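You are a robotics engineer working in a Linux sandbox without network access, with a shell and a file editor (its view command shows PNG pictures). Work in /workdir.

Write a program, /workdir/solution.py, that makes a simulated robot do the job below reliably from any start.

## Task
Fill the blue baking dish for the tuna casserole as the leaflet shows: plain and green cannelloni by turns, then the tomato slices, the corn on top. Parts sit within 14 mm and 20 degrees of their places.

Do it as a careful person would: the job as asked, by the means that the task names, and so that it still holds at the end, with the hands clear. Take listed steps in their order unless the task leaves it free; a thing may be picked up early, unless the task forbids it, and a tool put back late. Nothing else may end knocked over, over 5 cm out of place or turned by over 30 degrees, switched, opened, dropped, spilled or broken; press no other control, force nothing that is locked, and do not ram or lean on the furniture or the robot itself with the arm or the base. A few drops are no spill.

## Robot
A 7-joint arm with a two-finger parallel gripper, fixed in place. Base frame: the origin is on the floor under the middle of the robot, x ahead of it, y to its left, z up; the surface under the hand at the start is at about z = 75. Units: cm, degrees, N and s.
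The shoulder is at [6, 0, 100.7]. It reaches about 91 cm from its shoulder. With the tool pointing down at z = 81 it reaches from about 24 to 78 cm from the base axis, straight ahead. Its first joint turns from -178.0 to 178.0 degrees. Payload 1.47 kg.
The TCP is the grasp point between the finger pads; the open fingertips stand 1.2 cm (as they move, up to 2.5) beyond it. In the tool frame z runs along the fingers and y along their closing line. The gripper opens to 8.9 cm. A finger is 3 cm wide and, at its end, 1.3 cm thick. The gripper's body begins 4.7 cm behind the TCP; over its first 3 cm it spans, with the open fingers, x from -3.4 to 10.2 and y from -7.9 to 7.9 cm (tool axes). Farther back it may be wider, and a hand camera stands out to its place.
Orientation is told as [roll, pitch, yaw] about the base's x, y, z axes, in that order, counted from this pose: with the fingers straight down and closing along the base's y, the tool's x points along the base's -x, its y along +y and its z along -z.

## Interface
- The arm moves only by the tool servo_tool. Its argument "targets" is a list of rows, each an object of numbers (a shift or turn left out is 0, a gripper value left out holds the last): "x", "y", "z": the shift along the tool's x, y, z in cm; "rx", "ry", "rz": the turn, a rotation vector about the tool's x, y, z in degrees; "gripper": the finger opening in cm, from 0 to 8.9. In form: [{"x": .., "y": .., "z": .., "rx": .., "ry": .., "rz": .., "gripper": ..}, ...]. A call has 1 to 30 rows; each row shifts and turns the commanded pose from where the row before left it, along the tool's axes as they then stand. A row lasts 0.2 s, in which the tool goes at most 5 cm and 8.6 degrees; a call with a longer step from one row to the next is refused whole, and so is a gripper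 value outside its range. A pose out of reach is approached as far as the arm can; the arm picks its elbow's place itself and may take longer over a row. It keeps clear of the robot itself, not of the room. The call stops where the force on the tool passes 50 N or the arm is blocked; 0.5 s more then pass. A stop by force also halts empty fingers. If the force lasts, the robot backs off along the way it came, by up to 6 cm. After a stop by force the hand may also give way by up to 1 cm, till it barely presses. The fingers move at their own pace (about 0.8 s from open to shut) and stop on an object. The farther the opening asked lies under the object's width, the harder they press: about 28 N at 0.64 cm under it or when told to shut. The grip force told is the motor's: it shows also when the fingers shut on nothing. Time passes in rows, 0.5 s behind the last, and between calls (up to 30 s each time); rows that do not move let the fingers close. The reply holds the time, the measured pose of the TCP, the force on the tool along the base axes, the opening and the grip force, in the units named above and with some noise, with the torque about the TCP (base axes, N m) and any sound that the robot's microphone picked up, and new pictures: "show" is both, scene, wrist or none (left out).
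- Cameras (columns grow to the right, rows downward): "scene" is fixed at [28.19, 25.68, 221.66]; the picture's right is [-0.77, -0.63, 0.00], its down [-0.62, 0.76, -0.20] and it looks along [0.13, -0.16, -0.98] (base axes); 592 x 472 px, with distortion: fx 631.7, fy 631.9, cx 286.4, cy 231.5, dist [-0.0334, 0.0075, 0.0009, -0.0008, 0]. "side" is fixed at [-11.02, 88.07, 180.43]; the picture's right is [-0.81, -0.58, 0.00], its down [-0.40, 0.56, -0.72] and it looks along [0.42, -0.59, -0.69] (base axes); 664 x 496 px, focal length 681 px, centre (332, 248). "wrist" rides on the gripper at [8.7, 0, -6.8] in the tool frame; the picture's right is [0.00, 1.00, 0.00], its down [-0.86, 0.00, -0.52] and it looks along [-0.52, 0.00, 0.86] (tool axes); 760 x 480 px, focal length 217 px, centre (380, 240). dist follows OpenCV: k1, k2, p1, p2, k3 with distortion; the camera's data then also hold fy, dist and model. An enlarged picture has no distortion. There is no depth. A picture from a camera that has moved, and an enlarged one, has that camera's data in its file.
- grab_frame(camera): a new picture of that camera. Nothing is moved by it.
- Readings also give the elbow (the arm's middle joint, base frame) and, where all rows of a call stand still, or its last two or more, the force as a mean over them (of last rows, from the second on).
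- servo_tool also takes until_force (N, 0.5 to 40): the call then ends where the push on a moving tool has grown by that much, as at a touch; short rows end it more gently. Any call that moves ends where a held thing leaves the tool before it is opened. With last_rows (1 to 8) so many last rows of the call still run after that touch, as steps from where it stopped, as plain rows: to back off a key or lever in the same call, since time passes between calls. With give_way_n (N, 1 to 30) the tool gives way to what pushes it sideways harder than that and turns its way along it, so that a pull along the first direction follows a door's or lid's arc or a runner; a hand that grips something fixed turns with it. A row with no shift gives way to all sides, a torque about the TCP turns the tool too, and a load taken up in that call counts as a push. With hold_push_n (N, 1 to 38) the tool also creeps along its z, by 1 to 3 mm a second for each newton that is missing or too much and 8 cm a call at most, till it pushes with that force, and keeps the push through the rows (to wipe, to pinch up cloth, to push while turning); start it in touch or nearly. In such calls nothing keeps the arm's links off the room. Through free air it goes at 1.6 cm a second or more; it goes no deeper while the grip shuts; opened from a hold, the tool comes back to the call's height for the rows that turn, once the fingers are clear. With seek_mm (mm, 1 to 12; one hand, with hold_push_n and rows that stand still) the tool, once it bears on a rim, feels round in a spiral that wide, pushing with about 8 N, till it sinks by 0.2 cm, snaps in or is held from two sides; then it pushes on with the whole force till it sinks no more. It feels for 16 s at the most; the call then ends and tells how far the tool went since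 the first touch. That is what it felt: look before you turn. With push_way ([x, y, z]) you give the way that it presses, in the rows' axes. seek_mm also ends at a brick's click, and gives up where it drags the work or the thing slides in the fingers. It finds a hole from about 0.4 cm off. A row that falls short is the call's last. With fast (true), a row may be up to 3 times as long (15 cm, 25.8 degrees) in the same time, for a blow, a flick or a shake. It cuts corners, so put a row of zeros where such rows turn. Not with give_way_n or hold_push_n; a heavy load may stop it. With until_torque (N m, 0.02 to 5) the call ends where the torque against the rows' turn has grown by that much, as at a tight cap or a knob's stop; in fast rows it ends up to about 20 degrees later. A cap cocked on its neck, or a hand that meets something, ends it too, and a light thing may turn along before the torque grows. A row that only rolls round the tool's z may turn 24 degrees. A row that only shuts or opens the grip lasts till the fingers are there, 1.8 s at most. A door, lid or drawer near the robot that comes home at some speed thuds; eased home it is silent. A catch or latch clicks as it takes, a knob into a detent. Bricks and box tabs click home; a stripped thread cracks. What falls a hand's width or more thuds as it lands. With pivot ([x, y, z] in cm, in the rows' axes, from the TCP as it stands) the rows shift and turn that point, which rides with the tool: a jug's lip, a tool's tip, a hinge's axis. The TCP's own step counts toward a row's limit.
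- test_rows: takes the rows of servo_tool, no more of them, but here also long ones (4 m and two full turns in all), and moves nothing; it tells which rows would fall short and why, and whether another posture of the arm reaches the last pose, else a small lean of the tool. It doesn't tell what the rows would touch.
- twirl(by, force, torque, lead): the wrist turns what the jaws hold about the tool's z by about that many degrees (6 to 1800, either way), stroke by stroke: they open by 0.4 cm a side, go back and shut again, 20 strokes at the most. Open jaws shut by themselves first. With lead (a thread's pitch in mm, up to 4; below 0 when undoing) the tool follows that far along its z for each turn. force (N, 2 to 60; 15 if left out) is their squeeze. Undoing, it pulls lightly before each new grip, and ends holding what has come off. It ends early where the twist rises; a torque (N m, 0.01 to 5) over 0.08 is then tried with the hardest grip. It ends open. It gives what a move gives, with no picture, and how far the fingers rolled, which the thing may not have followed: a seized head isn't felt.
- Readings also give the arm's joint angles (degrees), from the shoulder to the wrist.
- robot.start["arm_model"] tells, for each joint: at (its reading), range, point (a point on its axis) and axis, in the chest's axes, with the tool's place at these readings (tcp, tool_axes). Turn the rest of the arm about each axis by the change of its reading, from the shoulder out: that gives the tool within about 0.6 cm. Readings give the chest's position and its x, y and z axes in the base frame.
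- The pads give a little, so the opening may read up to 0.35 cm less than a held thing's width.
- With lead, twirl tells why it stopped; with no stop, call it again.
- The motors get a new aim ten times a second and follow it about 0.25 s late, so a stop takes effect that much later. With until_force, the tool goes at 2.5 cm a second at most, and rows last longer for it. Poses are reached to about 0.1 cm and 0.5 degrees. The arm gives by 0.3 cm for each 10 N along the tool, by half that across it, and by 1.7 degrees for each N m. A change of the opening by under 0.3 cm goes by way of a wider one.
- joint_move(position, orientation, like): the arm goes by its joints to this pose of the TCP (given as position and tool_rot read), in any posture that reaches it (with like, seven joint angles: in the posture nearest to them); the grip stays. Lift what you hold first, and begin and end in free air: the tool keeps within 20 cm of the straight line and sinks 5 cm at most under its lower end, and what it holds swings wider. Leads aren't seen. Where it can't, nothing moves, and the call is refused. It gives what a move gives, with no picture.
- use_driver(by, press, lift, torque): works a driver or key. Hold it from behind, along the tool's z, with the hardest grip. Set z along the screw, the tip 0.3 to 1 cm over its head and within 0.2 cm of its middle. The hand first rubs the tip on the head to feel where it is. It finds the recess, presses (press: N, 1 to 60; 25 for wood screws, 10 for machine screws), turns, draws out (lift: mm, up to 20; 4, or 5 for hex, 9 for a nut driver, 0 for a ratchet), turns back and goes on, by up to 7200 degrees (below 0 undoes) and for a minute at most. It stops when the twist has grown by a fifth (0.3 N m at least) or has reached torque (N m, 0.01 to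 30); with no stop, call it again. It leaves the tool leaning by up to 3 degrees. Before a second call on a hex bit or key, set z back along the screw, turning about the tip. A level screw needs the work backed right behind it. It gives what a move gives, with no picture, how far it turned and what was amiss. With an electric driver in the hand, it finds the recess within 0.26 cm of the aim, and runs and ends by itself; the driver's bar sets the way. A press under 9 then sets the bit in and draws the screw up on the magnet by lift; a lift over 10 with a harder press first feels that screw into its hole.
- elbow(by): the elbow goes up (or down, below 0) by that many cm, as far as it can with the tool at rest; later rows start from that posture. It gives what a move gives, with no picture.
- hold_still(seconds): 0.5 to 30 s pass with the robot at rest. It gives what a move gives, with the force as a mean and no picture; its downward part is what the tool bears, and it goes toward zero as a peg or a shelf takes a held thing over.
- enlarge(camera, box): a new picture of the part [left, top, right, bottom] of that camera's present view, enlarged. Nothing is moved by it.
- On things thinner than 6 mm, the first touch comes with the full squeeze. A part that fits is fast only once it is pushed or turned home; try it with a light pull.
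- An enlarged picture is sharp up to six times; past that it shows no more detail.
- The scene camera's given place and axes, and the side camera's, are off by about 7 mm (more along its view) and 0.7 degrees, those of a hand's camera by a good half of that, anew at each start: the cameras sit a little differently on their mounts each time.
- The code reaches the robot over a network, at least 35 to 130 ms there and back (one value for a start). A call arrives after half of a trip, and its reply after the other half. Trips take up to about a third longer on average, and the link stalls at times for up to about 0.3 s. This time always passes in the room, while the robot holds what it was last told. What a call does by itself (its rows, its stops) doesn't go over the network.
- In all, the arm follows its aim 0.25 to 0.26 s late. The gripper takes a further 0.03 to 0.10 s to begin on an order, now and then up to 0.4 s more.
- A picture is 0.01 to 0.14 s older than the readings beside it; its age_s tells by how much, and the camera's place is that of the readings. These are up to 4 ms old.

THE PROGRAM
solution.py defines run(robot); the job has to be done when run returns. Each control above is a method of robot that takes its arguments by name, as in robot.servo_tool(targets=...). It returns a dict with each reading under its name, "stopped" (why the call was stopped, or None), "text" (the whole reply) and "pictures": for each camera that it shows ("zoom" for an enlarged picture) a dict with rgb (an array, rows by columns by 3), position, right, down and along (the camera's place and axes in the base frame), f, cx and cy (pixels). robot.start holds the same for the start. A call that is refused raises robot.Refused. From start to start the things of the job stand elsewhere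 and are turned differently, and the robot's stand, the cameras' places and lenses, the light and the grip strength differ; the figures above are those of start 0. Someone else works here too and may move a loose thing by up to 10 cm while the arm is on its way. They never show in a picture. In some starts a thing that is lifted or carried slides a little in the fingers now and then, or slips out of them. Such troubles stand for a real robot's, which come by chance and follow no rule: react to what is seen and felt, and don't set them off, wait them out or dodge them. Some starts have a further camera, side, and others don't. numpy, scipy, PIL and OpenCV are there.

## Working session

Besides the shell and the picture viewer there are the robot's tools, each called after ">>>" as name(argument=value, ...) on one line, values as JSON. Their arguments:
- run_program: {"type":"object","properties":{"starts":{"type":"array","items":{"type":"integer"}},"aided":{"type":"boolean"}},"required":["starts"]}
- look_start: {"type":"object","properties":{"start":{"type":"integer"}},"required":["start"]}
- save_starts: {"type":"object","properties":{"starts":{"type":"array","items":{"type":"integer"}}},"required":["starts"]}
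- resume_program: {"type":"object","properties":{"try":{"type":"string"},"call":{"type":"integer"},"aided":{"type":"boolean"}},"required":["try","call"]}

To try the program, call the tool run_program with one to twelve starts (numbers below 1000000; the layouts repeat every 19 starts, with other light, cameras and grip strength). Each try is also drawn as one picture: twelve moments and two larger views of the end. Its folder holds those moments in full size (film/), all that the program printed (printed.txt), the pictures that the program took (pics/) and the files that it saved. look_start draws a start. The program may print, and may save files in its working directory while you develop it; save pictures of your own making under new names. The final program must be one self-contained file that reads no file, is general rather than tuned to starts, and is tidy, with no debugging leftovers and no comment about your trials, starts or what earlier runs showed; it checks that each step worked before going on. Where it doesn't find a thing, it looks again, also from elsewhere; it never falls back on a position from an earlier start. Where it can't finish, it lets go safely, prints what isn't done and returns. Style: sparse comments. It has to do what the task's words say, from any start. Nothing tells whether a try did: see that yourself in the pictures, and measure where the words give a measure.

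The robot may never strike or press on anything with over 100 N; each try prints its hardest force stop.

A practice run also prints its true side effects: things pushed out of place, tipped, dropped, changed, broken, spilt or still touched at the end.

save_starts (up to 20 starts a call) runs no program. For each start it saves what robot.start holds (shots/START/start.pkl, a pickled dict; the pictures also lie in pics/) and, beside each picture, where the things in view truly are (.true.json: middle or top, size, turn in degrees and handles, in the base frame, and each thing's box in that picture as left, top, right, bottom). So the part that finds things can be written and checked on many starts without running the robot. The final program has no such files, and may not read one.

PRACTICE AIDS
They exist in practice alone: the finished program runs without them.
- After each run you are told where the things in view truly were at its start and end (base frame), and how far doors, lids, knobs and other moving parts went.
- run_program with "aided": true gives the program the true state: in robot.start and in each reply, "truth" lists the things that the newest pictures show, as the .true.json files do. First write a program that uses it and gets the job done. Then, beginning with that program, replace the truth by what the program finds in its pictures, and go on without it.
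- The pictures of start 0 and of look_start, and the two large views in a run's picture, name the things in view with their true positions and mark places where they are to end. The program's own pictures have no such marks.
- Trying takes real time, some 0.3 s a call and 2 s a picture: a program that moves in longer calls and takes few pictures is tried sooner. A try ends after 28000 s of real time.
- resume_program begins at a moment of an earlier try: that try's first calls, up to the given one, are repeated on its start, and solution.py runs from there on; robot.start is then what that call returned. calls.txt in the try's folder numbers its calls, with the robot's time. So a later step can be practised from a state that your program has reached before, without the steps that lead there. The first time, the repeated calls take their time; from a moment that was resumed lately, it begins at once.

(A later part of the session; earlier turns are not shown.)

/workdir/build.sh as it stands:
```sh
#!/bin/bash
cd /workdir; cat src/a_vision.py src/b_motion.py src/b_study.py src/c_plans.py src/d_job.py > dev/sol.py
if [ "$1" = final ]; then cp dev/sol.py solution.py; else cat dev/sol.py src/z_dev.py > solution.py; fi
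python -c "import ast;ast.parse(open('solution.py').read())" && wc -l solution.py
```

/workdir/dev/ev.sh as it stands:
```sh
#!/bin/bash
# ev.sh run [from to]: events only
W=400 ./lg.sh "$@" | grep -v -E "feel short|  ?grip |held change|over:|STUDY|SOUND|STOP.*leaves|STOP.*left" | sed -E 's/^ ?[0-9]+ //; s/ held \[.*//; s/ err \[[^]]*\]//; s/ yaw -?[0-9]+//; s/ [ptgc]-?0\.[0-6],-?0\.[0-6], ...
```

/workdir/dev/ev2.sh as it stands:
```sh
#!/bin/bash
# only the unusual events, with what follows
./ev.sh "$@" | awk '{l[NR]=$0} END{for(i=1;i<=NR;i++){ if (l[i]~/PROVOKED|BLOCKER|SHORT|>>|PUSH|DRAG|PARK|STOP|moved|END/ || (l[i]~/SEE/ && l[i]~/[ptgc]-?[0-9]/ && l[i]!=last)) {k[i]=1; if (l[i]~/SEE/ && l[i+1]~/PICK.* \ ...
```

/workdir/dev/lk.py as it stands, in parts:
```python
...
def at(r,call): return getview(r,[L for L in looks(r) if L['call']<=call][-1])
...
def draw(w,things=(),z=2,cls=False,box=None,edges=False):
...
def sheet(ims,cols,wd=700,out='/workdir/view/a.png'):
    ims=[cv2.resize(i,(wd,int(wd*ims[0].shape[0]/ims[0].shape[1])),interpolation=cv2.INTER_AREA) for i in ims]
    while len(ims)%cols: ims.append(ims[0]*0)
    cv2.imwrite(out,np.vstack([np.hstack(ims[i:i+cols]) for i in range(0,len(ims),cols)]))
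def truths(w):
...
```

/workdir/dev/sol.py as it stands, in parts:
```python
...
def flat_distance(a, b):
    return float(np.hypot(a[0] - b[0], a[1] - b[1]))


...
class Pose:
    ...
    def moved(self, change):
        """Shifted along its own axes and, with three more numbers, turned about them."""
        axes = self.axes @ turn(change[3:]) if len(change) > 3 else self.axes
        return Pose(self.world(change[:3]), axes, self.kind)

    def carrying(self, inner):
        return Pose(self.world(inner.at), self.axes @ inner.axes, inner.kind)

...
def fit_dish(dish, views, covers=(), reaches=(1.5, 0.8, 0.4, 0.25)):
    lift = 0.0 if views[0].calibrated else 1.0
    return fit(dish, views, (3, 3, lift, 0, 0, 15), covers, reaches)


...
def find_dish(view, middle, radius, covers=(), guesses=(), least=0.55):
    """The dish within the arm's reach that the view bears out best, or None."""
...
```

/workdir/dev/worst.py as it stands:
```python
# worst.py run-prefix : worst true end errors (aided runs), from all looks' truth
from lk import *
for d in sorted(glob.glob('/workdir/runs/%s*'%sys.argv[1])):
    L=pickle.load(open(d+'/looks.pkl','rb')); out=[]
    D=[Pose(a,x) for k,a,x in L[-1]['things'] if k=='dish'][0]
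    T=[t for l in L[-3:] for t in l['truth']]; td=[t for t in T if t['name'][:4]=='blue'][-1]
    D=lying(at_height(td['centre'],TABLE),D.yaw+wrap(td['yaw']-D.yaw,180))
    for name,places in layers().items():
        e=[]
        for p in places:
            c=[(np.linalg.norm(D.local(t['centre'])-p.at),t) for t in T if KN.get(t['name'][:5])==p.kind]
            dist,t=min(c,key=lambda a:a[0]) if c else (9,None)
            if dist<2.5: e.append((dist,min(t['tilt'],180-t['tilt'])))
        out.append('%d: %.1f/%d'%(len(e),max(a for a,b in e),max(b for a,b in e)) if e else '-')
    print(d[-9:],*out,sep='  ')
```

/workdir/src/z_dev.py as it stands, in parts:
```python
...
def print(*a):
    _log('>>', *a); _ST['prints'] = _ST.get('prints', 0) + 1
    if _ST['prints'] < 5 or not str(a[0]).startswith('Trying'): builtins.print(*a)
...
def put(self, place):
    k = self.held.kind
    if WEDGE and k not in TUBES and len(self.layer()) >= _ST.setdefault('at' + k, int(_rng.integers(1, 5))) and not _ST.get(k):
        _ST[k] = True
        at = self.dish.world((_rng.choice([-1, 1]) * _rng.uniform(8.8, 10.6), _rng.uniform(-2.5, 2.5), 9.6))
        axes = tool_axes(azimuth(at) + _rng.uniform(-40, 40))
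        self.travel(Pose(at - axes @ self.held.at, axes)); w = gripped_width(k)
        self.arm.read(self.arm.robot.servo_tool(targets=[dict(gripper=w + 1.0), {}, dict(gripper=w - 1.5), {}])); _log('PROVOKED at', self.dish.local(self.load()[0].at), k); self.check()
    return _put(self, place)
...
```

```bash
cd /workdir; sed -i 's/_rng.uniform(8.8, 10.6), _rng.uniform(-2.5, 2.5)/_rng.uniform(9.2, 10.4), _rng.uniform(-3.2, 3.2)/' src/z_dev.py; ./build.sh
```

```text
1847 solution.py
```

>>> run_program(starts=[2034,2035,2036,2040,2042,2047], aided=true)

```text
start 2034: the program ran to its end; ended at 864 s after 469 calls; force stops 0; side effects: none; picture: runs/030_start2034/film.png
truly, at the start (base frame, cm): blue baking dish middle [27.0, 47.7, 78.1], turned -45.0 degrees; plain cannelloni middle [-12.2, 60.8, 76.2], turned -134.0 degrees; spinach cannelloni middle [-4.0, 71.9, 77.0], turned -153.0 degrees; plain cannelloni middle [0.6, 61.6, 77.2], turned -43.0 degrees; spinach cannelloni middle [10.3, 71.4, 77.2], turned -42.0 degrees; plain cannelloni middle [3.3, 48.5, 76.4], turned 89.0 degrees; spinach cannelloni middle [14.7, 67.0, 77.2], turned -44.0 degrees; tomato slice middle [21.7, 28.6, 75.5], turned -126.0 degrees; corn wheel middle [47.3, 35.5, 76.7], turned -127.0 degrees; tomato slice middle [36.0, 27.2, 76.3], turned 165.0 degrees; corn wheel middle [42.0, 49.3, 75.9], turned 53.0 degrees; tomato slice middle [30.4, 19.2, 76.3], turned -140.0 degrees; corn wheel middle [10.4, 42.6, 75.9], turned 7.0 degrees; tomato slice middle [41.1, 21.3, 76.3], turned 178.0 degrees; corn wheel middle [39.9, 33.4, 76.7], turned -136.0 degrees; tomato slice middle [40.8, 10.6, 76.3], turned 160.0 degrees
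truly, at the end (base frame, cm): blue baking dish middle [27.0, 47.7, 78.1], turned -45.0 degrees; plain cannelloni middle [25.7, 48.9, 76.8], turned 136.0 degrees; spinach cannelloni middle [32.7, 42.0, 76.8], turned 134.0 degrees; plain cannelloni middle [20.9, 53.6, 76.8], turned -45.0 degrees; spinach cannelloni middle [27.9, 46.8, 76.8], turned -44.0 degrees; plain cannelloni middle [30.0, 44.5, 76.8], turned 136.0 degrees; spinach cannelloni middle [23.5, 51.3, 76.8], turned -45.0 degrees; tomato slice middle [23.9, 54.7, 78.5], turned -95.0 degrees; corn wheel middle [30.2, 40.7, 79.9], turned -48.0 degrees; tomato slice middle [34.0, 44.9, 78.5], turned -134.0 degrees; corn wheel middle [23.9, 54.5, 79.9], turned 83.0 degrees; tomato slice middle [28.9, 49.7, 78.5], turned -110.0 degrees; corn wheel middle [34.0, 45.2, 79.9], turned -7.0 degrees; tomato slice middle [19.9, 50.6, 78.5], turned -117.0 degrees; corn wheel middle [28.9, 49.6, 79.9], turned -106.0 degrees; tomato slice middle [24.9, 45.6, 78.5], turned -156.0 degrees
Trying again: the green part slipped out.
Trying again: the tomato part slipped out.
Trying again: the corn part slipped out.
The dish is filled.

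start 2035: the program ran to its end; ended at 1006 s after 540 calls; force stops 0; side effects: none; picture: runs/030_start2035/film.png
truly, at the start (base frame, cm): blue baking dish middle [48.5, -14.8, 78.1], turned -89.0 degrees; plain cannelloni middle [34.0, 21.5, 77.2], turned 4.0 degrees; spinach cannelloni middle [53.8, 22.4, 77.1], turned -142.0 degrees; plain cannelloni middle [35.4, 12.5, 77.2], turned -90.0 degrees; spinach cannelloni middle [49.2, 12.2, 77.2], turned -89.0 degrees; plain cannelloni middle [32.5, -2.4, 76.2], turned 98.0 degrees; spinach cannelloni middle [49.0, 6.0, 77.2], turned -91.0 degrees; tomato slice middle [28.0, -34.3, 76.0], turned -22.0 degrees; corn wheel middle [34.7, -13.3, 75.9], turned -149.0 degrees; tomato slice middle [40.7, -36.6, 76.3], turned 124.0 degrees; corn wheel middle [72.7, -53.5, 75.9], turned -123.0 degrees; tomato slice middle [33.4, -44.4, 76.3], turned 144.0 degrees; corn wheel middle [67.2, -33.8, 75.9], turned 9.0 degrees; tomato slice middle [42.1, -45.2, 76.3], turned -120.0 degrees; corn wheel middle [74.5, -38.7, 75.9], turned -169.0 degrees; tomato slice middle [27.9, -53.9, 76.0], turned -4.0 degrees
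truly, at the end (base frame, cm): blue baking dish middle [48.5, -14.8, 78.1], turned -89.0 degrees; plain cannelloni middle [48.8, -19.9, 76.8], turned -89.0 degrees; spinach cannelloni middle [49.1, -23.2, 76.8], turned -87.0 degrees; plain cannelloni middle [48.6, -13.3, 76.8], turned -90.0 degrees; spinach cannelloni middle [48.6, -16.6, 76.8], turned -89.0 degrees; plain cannelloni middle [48.3, -6.5, 76.8], turned 92.0 degrees; spinach cannelloni middle [48.6, -9.8, 76.8], turned -90.0 degrees; tomato slice middle [51.3, -21.4, 78.5], turned -37.0 degrees; corn wheel middle [50.9, -8.1, 79.9], turned -147.0 degrees; tomato slice middle [51.2, -8.0, 78.5], turned 155.0 degrees; corn wheel middle [45.7, -15.0, 79.9], turned -106.0 degrees; tomato slice middle [45.5, -8.0, 78.5], turned 175.0 degrees; corn wheel middle [45.7, -21.8, 79.9], turned 130.0 degrees; tomato slice middle [51.7, -14.6, 78.5], turned -99.0 degrees; corn wheel middle [45.4, -7.9, 79.9], turned -175.0 degrees; tomato slice middle [45.8, -15.1, 78.5], turned 12.0 degrees
Trying again: the green part isn't where it was.
Trying again: the tomato part slipped out.
Trying again: the corn part slipped out.
The dish is filled.

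start 2036: the program ran to its end; ended at 1261 s after 771 calls; force stops 0; side effects: none; picture: runs/030_start2036/film.png
truly, at the start (base frame, cm): blue baking dish middle [46.0, -0.4, 78.1], turned -9.0 degrees; plain cannelloni middle [42.4, 36.1, 77.2], turned -130.0 degrees; spinach cannelloni middle [57.0, 35.0, 76.9], turned -106.0 degrees; plain cannelloni middle [34.0, 27.5, 77.2], turned -88.0 degrees; spinach cannelloni middle [47.8, 27.7, 77.2], turned -87.0 degrees; plain cannelloni middle [35.8, 21.0, 77.2], turned -108.0 degrees; spinach cannelloni middle [44.7, 12.6, 76.2], turned 88.0 degrees; tomato slice middle [29.9, -20.5, 76.3], turned -43.0 degrees; corn wheel middle [48.4, -21.6, 76.7], turned 106.0 degrees; tomato slice middle [40.7, -21.6, 76.3], turned 124.0 degrees; corn wheel middle [55.7, -21.6, 76.7], turned 103.0 degrees; tomato slice middle [33.4, -29.4, 76.3], turned 144.0 degrees; corn wheel middle [52.9, -29.2, 76.7], turned 74.0 degrees; tomato slice middle [40.7, -29.4, 76.3], turned 137.0 degrees; corn wheel middle [49.5, -37.4, 76.7], turned 96.0 degrees; tomato slice middle [30.9, -38.1, 76.3], turned -88.0 degrees
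truly, at the end (base frame, cm): blue baking dish middle [46.0, -0.4, 78.1], turned -9.0 degrees; plain cannelloni middle [40.9, 0.6, 76.8], turned 172.0 degrees; spinach cannelloni middle [37.7, 1.1, 76.8], turned -8.0 degrees; plain cannelloni middle [47.2, -0.5, 76.8], turned -9.0 degrees; spinach cannelloni middle [44.1, 0.0, 76.8], turned -9.0 degrees; plain cannelloni middle [54.5, -1.7, 76.8], turned -9.0 degrees; spinach cannelloni middle [51.3, -1.3, 76.8], turned 170.0 degrees; tomato slice middle [38.9, -2.2, 78.5], turned 23.0 degrees; corn wheel middle [52.2, -4.2, 79.9], turned 127.0 degrees; tomato slice middle [52.2, -4.1, 78.5], turned 131.0 degrees; corn wheel middle [38.7, -2.1, 79.9], turned 55.0 degrees; tomato slice middle [45.6, -3.2, 78.5], turned -114.0 degrees; corn wheel middle [52.9, -29.2, 76.7], turned 74.0 degrees; tomato slice middle [53.2, 1.4, 78.5], turned -112.0 degrees; corn wheel middle [49.5, -37.4, 76.7], turned 96.0 degrees; tomato slice middle [46.6, 2.8, 78.5], turned -37.0 degrees
Trying again: the hand can't be lined up with the place.
Trying again: the tomato part slipped out.
Trying again: the fingers missed the tomato part.
Trying again: the corn part slipped out.
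Not done: corn (4 places).

start 2040: the program ran to its end; ended at 917 s after 471 calls; force stops 0; side effects: none; picture: runs/030_start2040/film.png
truly, at the start (base frame, cm): blue baking dish middle [42.5, 6.3, 78.1], turned 180.0 degrees; plain cannelloni middle [36.9, 44.9, 76.8], turned 128.0 degrees; spinach cannelloni middle [53.1, 42.8, 77.1], turned 170.0 degrees; plain cannelloni middle [40.1, 32.4, 77.2], turned -89.0 degrees; spinach cannelloni middle [56.4, 31.6, 77.2], turned -90.0 degrees; plain cannelloni middle [36.0, 20.0, 76.2], turned -99.0 degrees; spinach cannelloni middle [59.8, 16.9, 76.2], turned -1.0 degrees; tomato slice middle [30.0, -10.8, 76.0], turned 92.0 degrees; corn wheel middle [49.5, -6.5, 75.9], turned -153.0 degrees; tomato slice middle [40.7, -16.6, 76.3], turned 124.0 degrees; corn wheel middle [53.1, -19.6, 76.7], turned -62.0 degrees; tomato slice middle [33.4, -24.4, 76.3], turned 144.0 degrees; corn wheel middle [41.9, -7.2, 75.9], turned 116.0 degrees; tomato slice middle [40.7, -24.4, 76.3], turned 137.0 degrees; corn wheel middle [56.9, -33.0, 76.7], turned -91.0 degrees; tomato slice middle [33.4, -32.2, 76.3], turned 119.0 degrees
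truly, at the end (base frame, cm): blue baking dish middle [42.5, 6.3, 78.1], turned 180.0 degrees; plain cannelloni middle [47.3, 6.4, 76.8], turned -179.0 degrees; spinach cannelloni middle [51.4, 6.4, 76.8], turned 180.0 degrees; plain cannelloni middle [40.9, 6.3, 76.8], turned 2.0 degrees; spinach cannelloni middle [44.1, 6.3, 76.8], turned 1.0 degrees; plain cannelloni middle [33.9, 6.4, 76.8], turned 0.0 degrees; spinach cannelloni middle [37.0, 6.4, 76.8], turned 0.0 degrees; tomato slice middle [49.3, 9.3, 78.5], turned 92.0 degrees; corn wheel middle [49.4, 9.4, 79.9], turned -154.0 degrees; tomato slice middle [35.7, 9.1, 78.5], turned 124.0 degrees; corn wheel middle [42.5, 9.2, 79.9], turned -32.0 degrees; tomato slice middle [35.6, 3.3, 78.5], turned -96.0 degrees; corn wheel middle [35.6, 9.2, 79.9], turned 117.0 degrees; tomato slice middle [42.5, 9.2, 78.5], turned -118.0 degrees; corn wheel middle [35.4, 3.3, 79.9], turned -46.0 degrees; tomato slice middle [42.4, 3.3, 78.5], turned 179.0 degrees
Trying again: the tomato part slipped out.
Trying again: the corn part slipped out.
The dish is filled.

start 2042: the program ran to its end; ended at 2556 s after 861 calls; force stops 0; side effects: none; picture: runs/030_start2042/film.png
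truly, at the start (base frame, cm): blue baking dish middle [37.6, 37.1, 78.1], turned -45.0 degrees; plain cannelloni middle [0.9, 49.4, 77.2], turned -63.0 degrees; spinach cannelloni middle [20.2, 78.2, 76.2], turned -117.0 degrees; plain cannelloni middle [10.6, 47.5, 77.2], turned -43.0 degrees; spinach cannelloni middle [20.2, 57.4, 77.2], turned -42.0 degrees; plain cannelloni middle [10.5, 40.0, 77.2], turned 136.0 degrees; spinach cannelloni middle [24.7, 53.1, 77.2], turned -44.0 degrees; tomato slice middle [36.6, 10.1, 76.0], turned 116.0 degrees; corn wheel middle [28.3, 22.2, 75.9], turned 5.0 degrees; tomato slice middle [49.1, 19.7, 76.3], turned -87.0 degrees; corn wheel middle [37.3, 19.7, 75.9], turned 141.0 degrees; tomato slice middle [47.9, 6.4, 76.3], turned -171.0 degrees; corn wheel middle [61.5, 17.8, 76.7], turned -28.0 degrees; tomato slice middle [53.1, 11.5, 76.3], turned -178.0 degrees; corn wheel middle [75.6, 29.6, 75.9], turned 141.0 degrees; tomato slice middle [51.2, -4.1, 76.0], turned -113.0 degrees
truly, at the end (base frame, cm): blue baking dish middle [37.6, 37.1, 78.1], turned -45.0 degrees; plain cannelloni middle [41.1, 33.4, 76.8], turned -45.0 degrees; spinach cannelloni middle [43.5, 31.2, 76.8], turned 135.0 degrees; plain cannelloni middle [31.4, 42.8, 76.8], turned -45.0 degrees; spinach cannelloni middle [39.0, 36.1, 76.8], turned -46.0 degrees; plain cannelloni middle [36.2, 38.3, 76.8], turned 136.0 degrees; spinach cannelloni middle [34.0, 40.8, 76.8], turned -45.0 degrees; tomato slice middle [44.5, 34.5, 78.5], turned 130.0 degrees; corn wheel middle [28.3, 22.2, 75.9], turned 5.0 degrees; tomato slice middle [34.9, 44.0, 78.5], turned 3.0 degrees; corn wheel middle [37.3, 19.7, 75.9], turned 141.0 degrees; tomato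 slice middle [34.8, 44.3, 79.5], turned -99.0 degrees; corn wheel middle [61.5, 17.8, 76.7], turned -28.0 degrees; tomato slice middle [39.7, 39.1, 78.5], turned -134.0 degrees; corn wheel middle [75.6, 29.6, 75.9], turned 141.0 degrees; tomato slice middle [40.4, 30.4, 78.5], turned -57.0 degrees
Trying again: the tomato part slipped out.
Trying again: the arm fell short.
Trying again: the arm fell short.
Trying again: stopped in row 2: the arm was blocked (arm near the robot's body); the commanded pose is now the measured one.
Not done: tomato slices (1 places), corn (6 places).

start 2047: the program ran to its end; ended at 903 s after 488 calls; force stops 0; side effects: none; picture: runs/030_start2047/film.png
truly, at the start (base frame, cm): blue baking dish middle [48.3, -5.0, 78.1], turned -84.0 degrees; plain cannelloni middle [37.8, 27.2, 77.2], turned -88.0 degrees; spinach cannelloni middle [43.1, 34.5, 76.2], turned 96.0 degrees; plain cannelloni middle [37.8, 21.0, 77.2], turned -89.0 degrees; spinach cannelloni middle [51.6, 21.0, 77.2], turned -88.0 degrees; plain cannelloni middle [34.2, 11.2, 77.2], turned 166.0 degrees; spinach cannelloni middle [51.6, 14.8, 77.2], turned -90.0 degrees; tomato slice middle [31.2, -9.3, 75.5], turned -96.0 degrees; corn wheel middle [66.0, -27.2, 75.9], turned -11.0 degrees; tomato slice middle [40.7, -26.6, 76.3], turned 124.0 degrees; corn wheel middle [53.7, -25.7, 76.7], turned 39.0 degrees; tomato slice middle [33.4, -34.4, 76.3], turned 144.0 degrees; corn wheel middle [48.4, -34.4, 76.7], turned 91.0 degrees; tomato slice middle [40.7, -34.4, 76.3], turned 137.0 degrees; corn wheel middle [32.8, -27.0, 76.7], turned -79.0 degrees; tomato slice middle [29.6, -44.4, 76.3], turned 180.0 degrees
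truly, at the end (base frame, cm): blue baking dish middle [48.3, -5.0, 78.1], turned -84.0 degrees; plain cannelloni middle [49.1, -9.9, 76.8], turned -85.0 degrees; spinach cannelloni middle [49.2, -13.5, 76.8], turned 95.0 degrees; plain cannelloni middle [48.1, -3.2, 76.8], turned -84.0 degrees; spinach cannelloni middle [48.3, -6.6, 76.8], turned -83.0 degrees; plain cannelloni middle [47.4, 3.4, 76.8], turned 96.0 degrees; spinach cannelloni middle [47.8, 0.1, 76.8], turned -85.0 degrees; tomato slice middle [50.6, 2.3, 78.5], turned 29.0 degrees; corn wheel middle [44.6, 1.6, 79.9], turned 25.0 degrees; tomato slice middle [52.3, -11.6, 78.5], turned 118.0 degrees; corn wheel middle [50.4, 2.3, 79.9], turned 89.0 degrees; tomato slice middle [44.8, 1.5, 78.5], turned -150.0 degrees; corn wheel middle [51.1, -4.7, 79.9], turned 127.0 degrees; tomato slice middle [51.2, -4.8, 78.5], turned 173.0 degrees; corn wheel middle [51.9, -11.8, 79.9], turned -43.0 degrees; tomato slice middle [45.4, -5.3, 78.5], turned -130.0 degrees
Trying again: the tomato part slipped out.
Trying again: the corn part slipped out.
The dish is filled.
```

```bash
cd /workdir/dev; for d in ../runs/030_*; do r=$(basename $d); echo "== $r"; ./ev2.sh $r | cut -c1-120 | grep -v "PARK\|END" | head -16; done; python worst.py 030
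```

```text
== 030_start2034
#134 SEE . . . . p-0.7,-0.2,-0.0/1(0.7)
#160 SEE . . . . p-0.7,-0.2,-0.0/0(0.7) g-0.7,-0.1,-0.0/0(0.7)
#369 PROVOKED at [10.34 -1.47 9.57] corn
#379 SEE c3.1,2.7,0.4/62(4.2) . .
#379 PICK corn [10.08 -0.06 5.25] tilt 62/63
#470 >> The dish is filled.
== 030_start2035
#118 >> the green part isn't where it was.
#212 PROVOKED at [10.25 1.5 9.66] tomato
#222 SEE . . t2.8,-1.2,2.3/32(3.7)
#222 PICK tomato [9.81 1.62 5.76] tilt 32/31
#423 PROVOKED at [10.42 2.71 9.52] corn
#433 SEE . . . c3.3,-0.0,2.1/4(4.0)
#433 PICK corn [10.32 2.77 7.04] tilt 4/7
#541 >> The dish is filled.
== 030_start2036
#57 SEE . g0.8,-0.1,-0.0/2(0.8)
#76 SEE . g0.9,-0.1,-0.0/1(0.8) .
#80 PICK green [2.61 -27.83 2.32] tilt 0/0
#95 SEE . g0.9,-0.1,-0.0/2(0.8) . .
#99 PICK plain [9.35 -35.43 2.22] tilt 0/0
#114 SEE . g0.9,-0.1,-0.0/2(0.8) . . .
#118 PICK green [-5.24 -36.54 1.82] tilt 8/8
#126 dish moved 8.2
#128 dish moved 8.1
#130 dish moved 6.0
#132 dish moved 6.0
#134 dish moved 3.8
#136 dish moved 3.8
#136 >> the hand can't be lined up with the place.
#150 SEE p0.5,0.0,0.4/32(0.3) g0.8,-0.2,-0.0/0(0.8) . . .
#150 PUSH [-1.4 -1.43] plain [-8.3 0.02 2.18] tilt 32/0
== 030_start2040
#237 PROVOKED at [-9.2 1.24 9.56] tomato
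#247 SEE . t-1.8,-1.7,1.2/2(0.2) . . .
#247 PICK tomato [-8.84 1.12 4.66] tilt 2/0
#411 PROVOKED at [10.24 -0.06 9.63] corn
#421 SEE . c3.2,2.8,0.3/62 . . .
#421 PICK corn [10.18 -0.04 5.21] err n/a
#472 >> The dish is filled.
== 030_start2042
#234 PROVOKED at [-9.28 3.08 9.56] tomato
#244 SEE t-1.9,0.4,1.1/1(2.2) . . .
#244 DRAG [2. -0.] tomato [-8.89 3.21 4.59] tilt 1/0
#258 SEE t-0.0,0.4,0.8/9(1.0) . .
#285 SEE . t-0.0,0.4,0.8/9(1.0) . .
#312 SEE . . t-0.0,0.3,0.9/9(1.0) . .
#327 SHORT [5.88 26.46 11.25] 28 [49. 133. 88. -14. 32. 30.] joints [-53 -6 165 114 -34 49 36] [2. 7. 129.]
#329 SHORT [5.89 26.49 11.24] 28 [49. 133. 88. -14. 32. 30.] joints [-53 -6 165 114 -34 49 36] [2. 7. 129.]
#331 SHORT [5.89 26.49 11.24] 28 [49. 133. 88. -14. 32. 30.] joints [-53 -6 165 114 -34 49 36] [2. 7. 129.]
#334 SHORT [5.89 26.49 11.24] 28 [49. 133. 88. -14. 32. 30.] joints [-53 -6 165 114 -34 49 36] [2. 7. 129.]
#334 >> the arm fell short.
#343 SEE . . t0.0,0.4,0.8/8(1.0) . .
#344 SHORT [7.07 18.56 15.78] 25 [49. 133. 88. -44. 32. 30.] joints [-38 -3 150 131 -36 42 66] [3. 6. 130.]
#346 SHORT [7.08 18.47 15.74] 25 [49. 133. 88. -44. 32. 30.] joints [-38 -3 150 131 -36 42 66] [3. 6. 130.]
#348 SHORT [7.08 18.47 15.73] 25 [49. 133. 88. -44. 32. 30.] joints [-38 -3 150 131 -36 42 66] [3. 6. 130.]
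#351 SHORT [7.08 18.47 15.73] 25 [49. 133. 88. -44. 32. 30.] joints [-38 -3 150 131 -36 42 66] [3. 6. 130.]
== 030_start2047
#176 PROVOKED at [-10.26 -3.09 9.47] tomato
#186 SEE t-2.9,-0.2,1.7/46(3.4) .
#186 PICK tomato [-9.92 -2.99 5.2] tilt 46/47
#409 PROVOKED at [-9.83 -2.11 9.7] corn
#419 SEE c-2.6,0.9,2.0/3(0.2) . . . .
#419 PICK corn [-9.56 -1.92 6.89] tilt 3/0
#489 >> The dish is filled.
start2034  6: 0.9/0  5: 0.2/0  4: 0.5/0
start2035  6: 0.6/0  5: 0.4/0  4: 0.4/0
start2036  6: 0.6/0  5: 0.5/0  2: 0.3/0
start2040  6: 0.5/0  5: 0.3/0  4: 0.3/0
start2042  6: 0.5/0  4: 0.4/0  -
start2047  6: 0.4/0  5: 0.5/0  4: 0.2/0
```

```bash
cd /workdir/dev; ./ev2.sh 030_start2036 | cut -c1-120 | grep -v "PARK\|END" | sed -n 17,50p; python - <<'EOF'
from lk import *
ims=[]
for c in (125,127):
    w=at('030_start2036',c); dish=[t for t in w.things if t.kind=='dish'][0]; cov=[t for t in w.things if t.kind=='leaflet']+[w.tool.carrying(w.held)]
    T=[t for t in truths(w) if t.kind=='dish'][0]
    print(w.call,[(s,round(fit_dish(T.moved(np.array([s,0,0.])),[w],cov)[1],2),round(flat_distance(fit_dish(T.moved(np.array([s,0,0.])),[w],cov)[0].at,T.at),1)) for s in range(-10,11,2)])
    d=find_dish(w,dish.at,28.,cov,[dish]); ims+=[draw(w,[d],1,False,None,True)]
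    if c==125: ims+=[draw(w,[T],1,True,None,True)]
w=at('030_start2042',311); ims.append(draw(w,[t for t in w.things if t.kind=='tomato'],1))
sheet(ims,2,640)
EOF
```

```text
#164 SEE . g-0.3,-1.3,-0.0/0(1.2) . . .
#164 DRAG [0.25 1.31] green [-5.5 -1.31 1.8] tilt 0/0
#260 PROVOKED at [10.15 3. 9.57] tomato
#270 SEE . . t2.8,0.1,2.3/22(3.6)
#270 PICK tomato [9.79 2.9 5.77] tilt 22/30
#275 >> the fingers missed the tomato part.
#285 SEE . . t2.2,0.0,2.1/21(3.0)
#285 PICK tomato [9.23 2.85 5.63] tilt 21/26
#428 PROVOKED at [9.84 0.39 9.62] corn
#438 SEE . c3.5,-2.7,-0.0/86(4.6)
#438 PICK corn [10.47 0.06 4.89] tilt 86/86
#479 SHORT [0.8 -5.02 -0.28] 12 [55. -32. 88. 47. 0. 0.] joints [-175 -75 90 70 -104 -95 88] [35. -3. 108.]
#481 SHORT [0.8 -4.9 -0.22] 11 [55. -32. 88. 47. 0. 0.] joints [-176 -75 90 70 -104 -95 88] [35. -3. 108.]
#483 SHORT [0.72 -4.85 -0.25] 11 [55. -32. 88. 47. 0. 0.] joints [-175 -74 90 71 -104 -94 88] [35. -3. 109.]
#486 SHORT [0.64 -4.74 -0.21] 10 [55. -32. 88. 47. 0. 0.] joints [-175 -75 90 71 -104 -94 88] [34. -3. 109.]
#486 >> the arm fell short.
#496 SHORT [5.26 -3.88 -0.63] 10 [55. -32. 88. 77. 0. 0.] joints [-175 -74 92 66 -106 -95 64] [34. -3. 109.]
#498 SHORT [5.09 -3.82 -0.53] 9 [55. -32. 88. 77. 0. 0.] joints [-175 -74 92 66 -106 -94 64] [35. -3. 109.]
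#500 SHORT [4.69 -3.68 -0.44] 8 [55. -32. 88. 77. 0. 0.] joints [-175 -74 92 67 -105 -94 64] [35. -3. 109.]
#503 SHORT [4.2 -3.52 -0.34] 7 [55. -32. 88. 77. 0. 0.] joints [-176 -75 90 68 -104 -95 64] [35. -3. 108.]
#503 >> the arm fell short.
#513 SHORT [-0.81 -6.58 -0.71] 26 [55. -32. 88. 17. 0. 0.] joints [-175 -73 92 66 -106 -94 107] [35. -2. 109.]
#515 SHORT [-0.85 -6.34 -0.63] 25 [55. -32. 88. 17. 0. 0.] joints [-175 -73 92 66 -106 -94 108] [34. -3. 109.]
#517 SHORT [-0.91 -6.06 -0.64] 24 [55. -32. 88. 17. 0. 0.] joints [-175 -74 92 66 -106 -94 109] [35. -3. 109.]
#520 SHORT [-1. -5.62 -0.45] 21 [55. -32. 88. 17. 0. 0.] joints [-175 -74 92 67 -106 -94 111] [34. -3. 109.]
#520 >> the arm fell short.
#530 SHORT [-5.07 -4. -0.62] 37 [55. -32. 88. -28. 0. 0.] joints [-175 -74 92 66 -105 -94 141] [34. -3. 109.]
#532 SHORT [-4.84 -3.66 -0.56] 34 [55. -32. 88. -28. 0. 0.] joints [-176 -74 91 66 -105 -95 144] [34. -3. 109.]
#534 SHORT [-4.63 -3.34 -0.44] 30 [55. -32. 88. -28. 0. 0.] joints [-176 -74 91 67 -105 -94 146] [34. -3. 109.]
#537 SHORT [-4.38 -2.96 -0.36] 28 [55. -32. 88. -28. 0. 0.] joints [-175 -74 91 68 -104 -94 148] [35. -3. 109.]
#537 >> the arm fell short.
#547 SHORT [-6.73 -1.42 -0.46] 47 [55. -32. 88. -58. 0. 0.] joints [-176 -74 92 64 -105 -95 163] [35. -3. 108.]
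#549 SHORT [-6.42 -1.12 -0.37] 44 [55. -32. 88. -58. 0. 0.] joints [-175 -74 92 66 -105 -94 165] [34. -3. 109.]
#551 SHORT [-6.02 -0.94 -0.27] 40 [55. -32. 88. -58. 0. 0.] joints [-176 -74 92 66 -105 -94 168] [34. -3. 109.]
125 [(-10, 0.26, 8.9), (-8, 0.26, 8.9), (-6, 0.26, 5.9), (-4, 0.27, 3.2), (-2, 0.56, 0.5), (0, 0.84, 0.2), (2, 0.66, 2.5), (4, 0.72, 3.8), (6, 0.76, 6.0), (8, 0.76, 8.0), (10, 0.88, 9.1)]
127 [(-10, 0.0, 10.0), (-8, 0.0, 8.0), (-6, 0.2, 6.7), (-4, 0.25, 3.9), (-2, 0.34, 1.3), (0, 0.86, 0.2), (2, 0.74, 0.2), (4, 0.35, 2.5), (6, 0.41, 4.5), (8, 0.0, 8.0), (10, 0.42, 9.5)]
```

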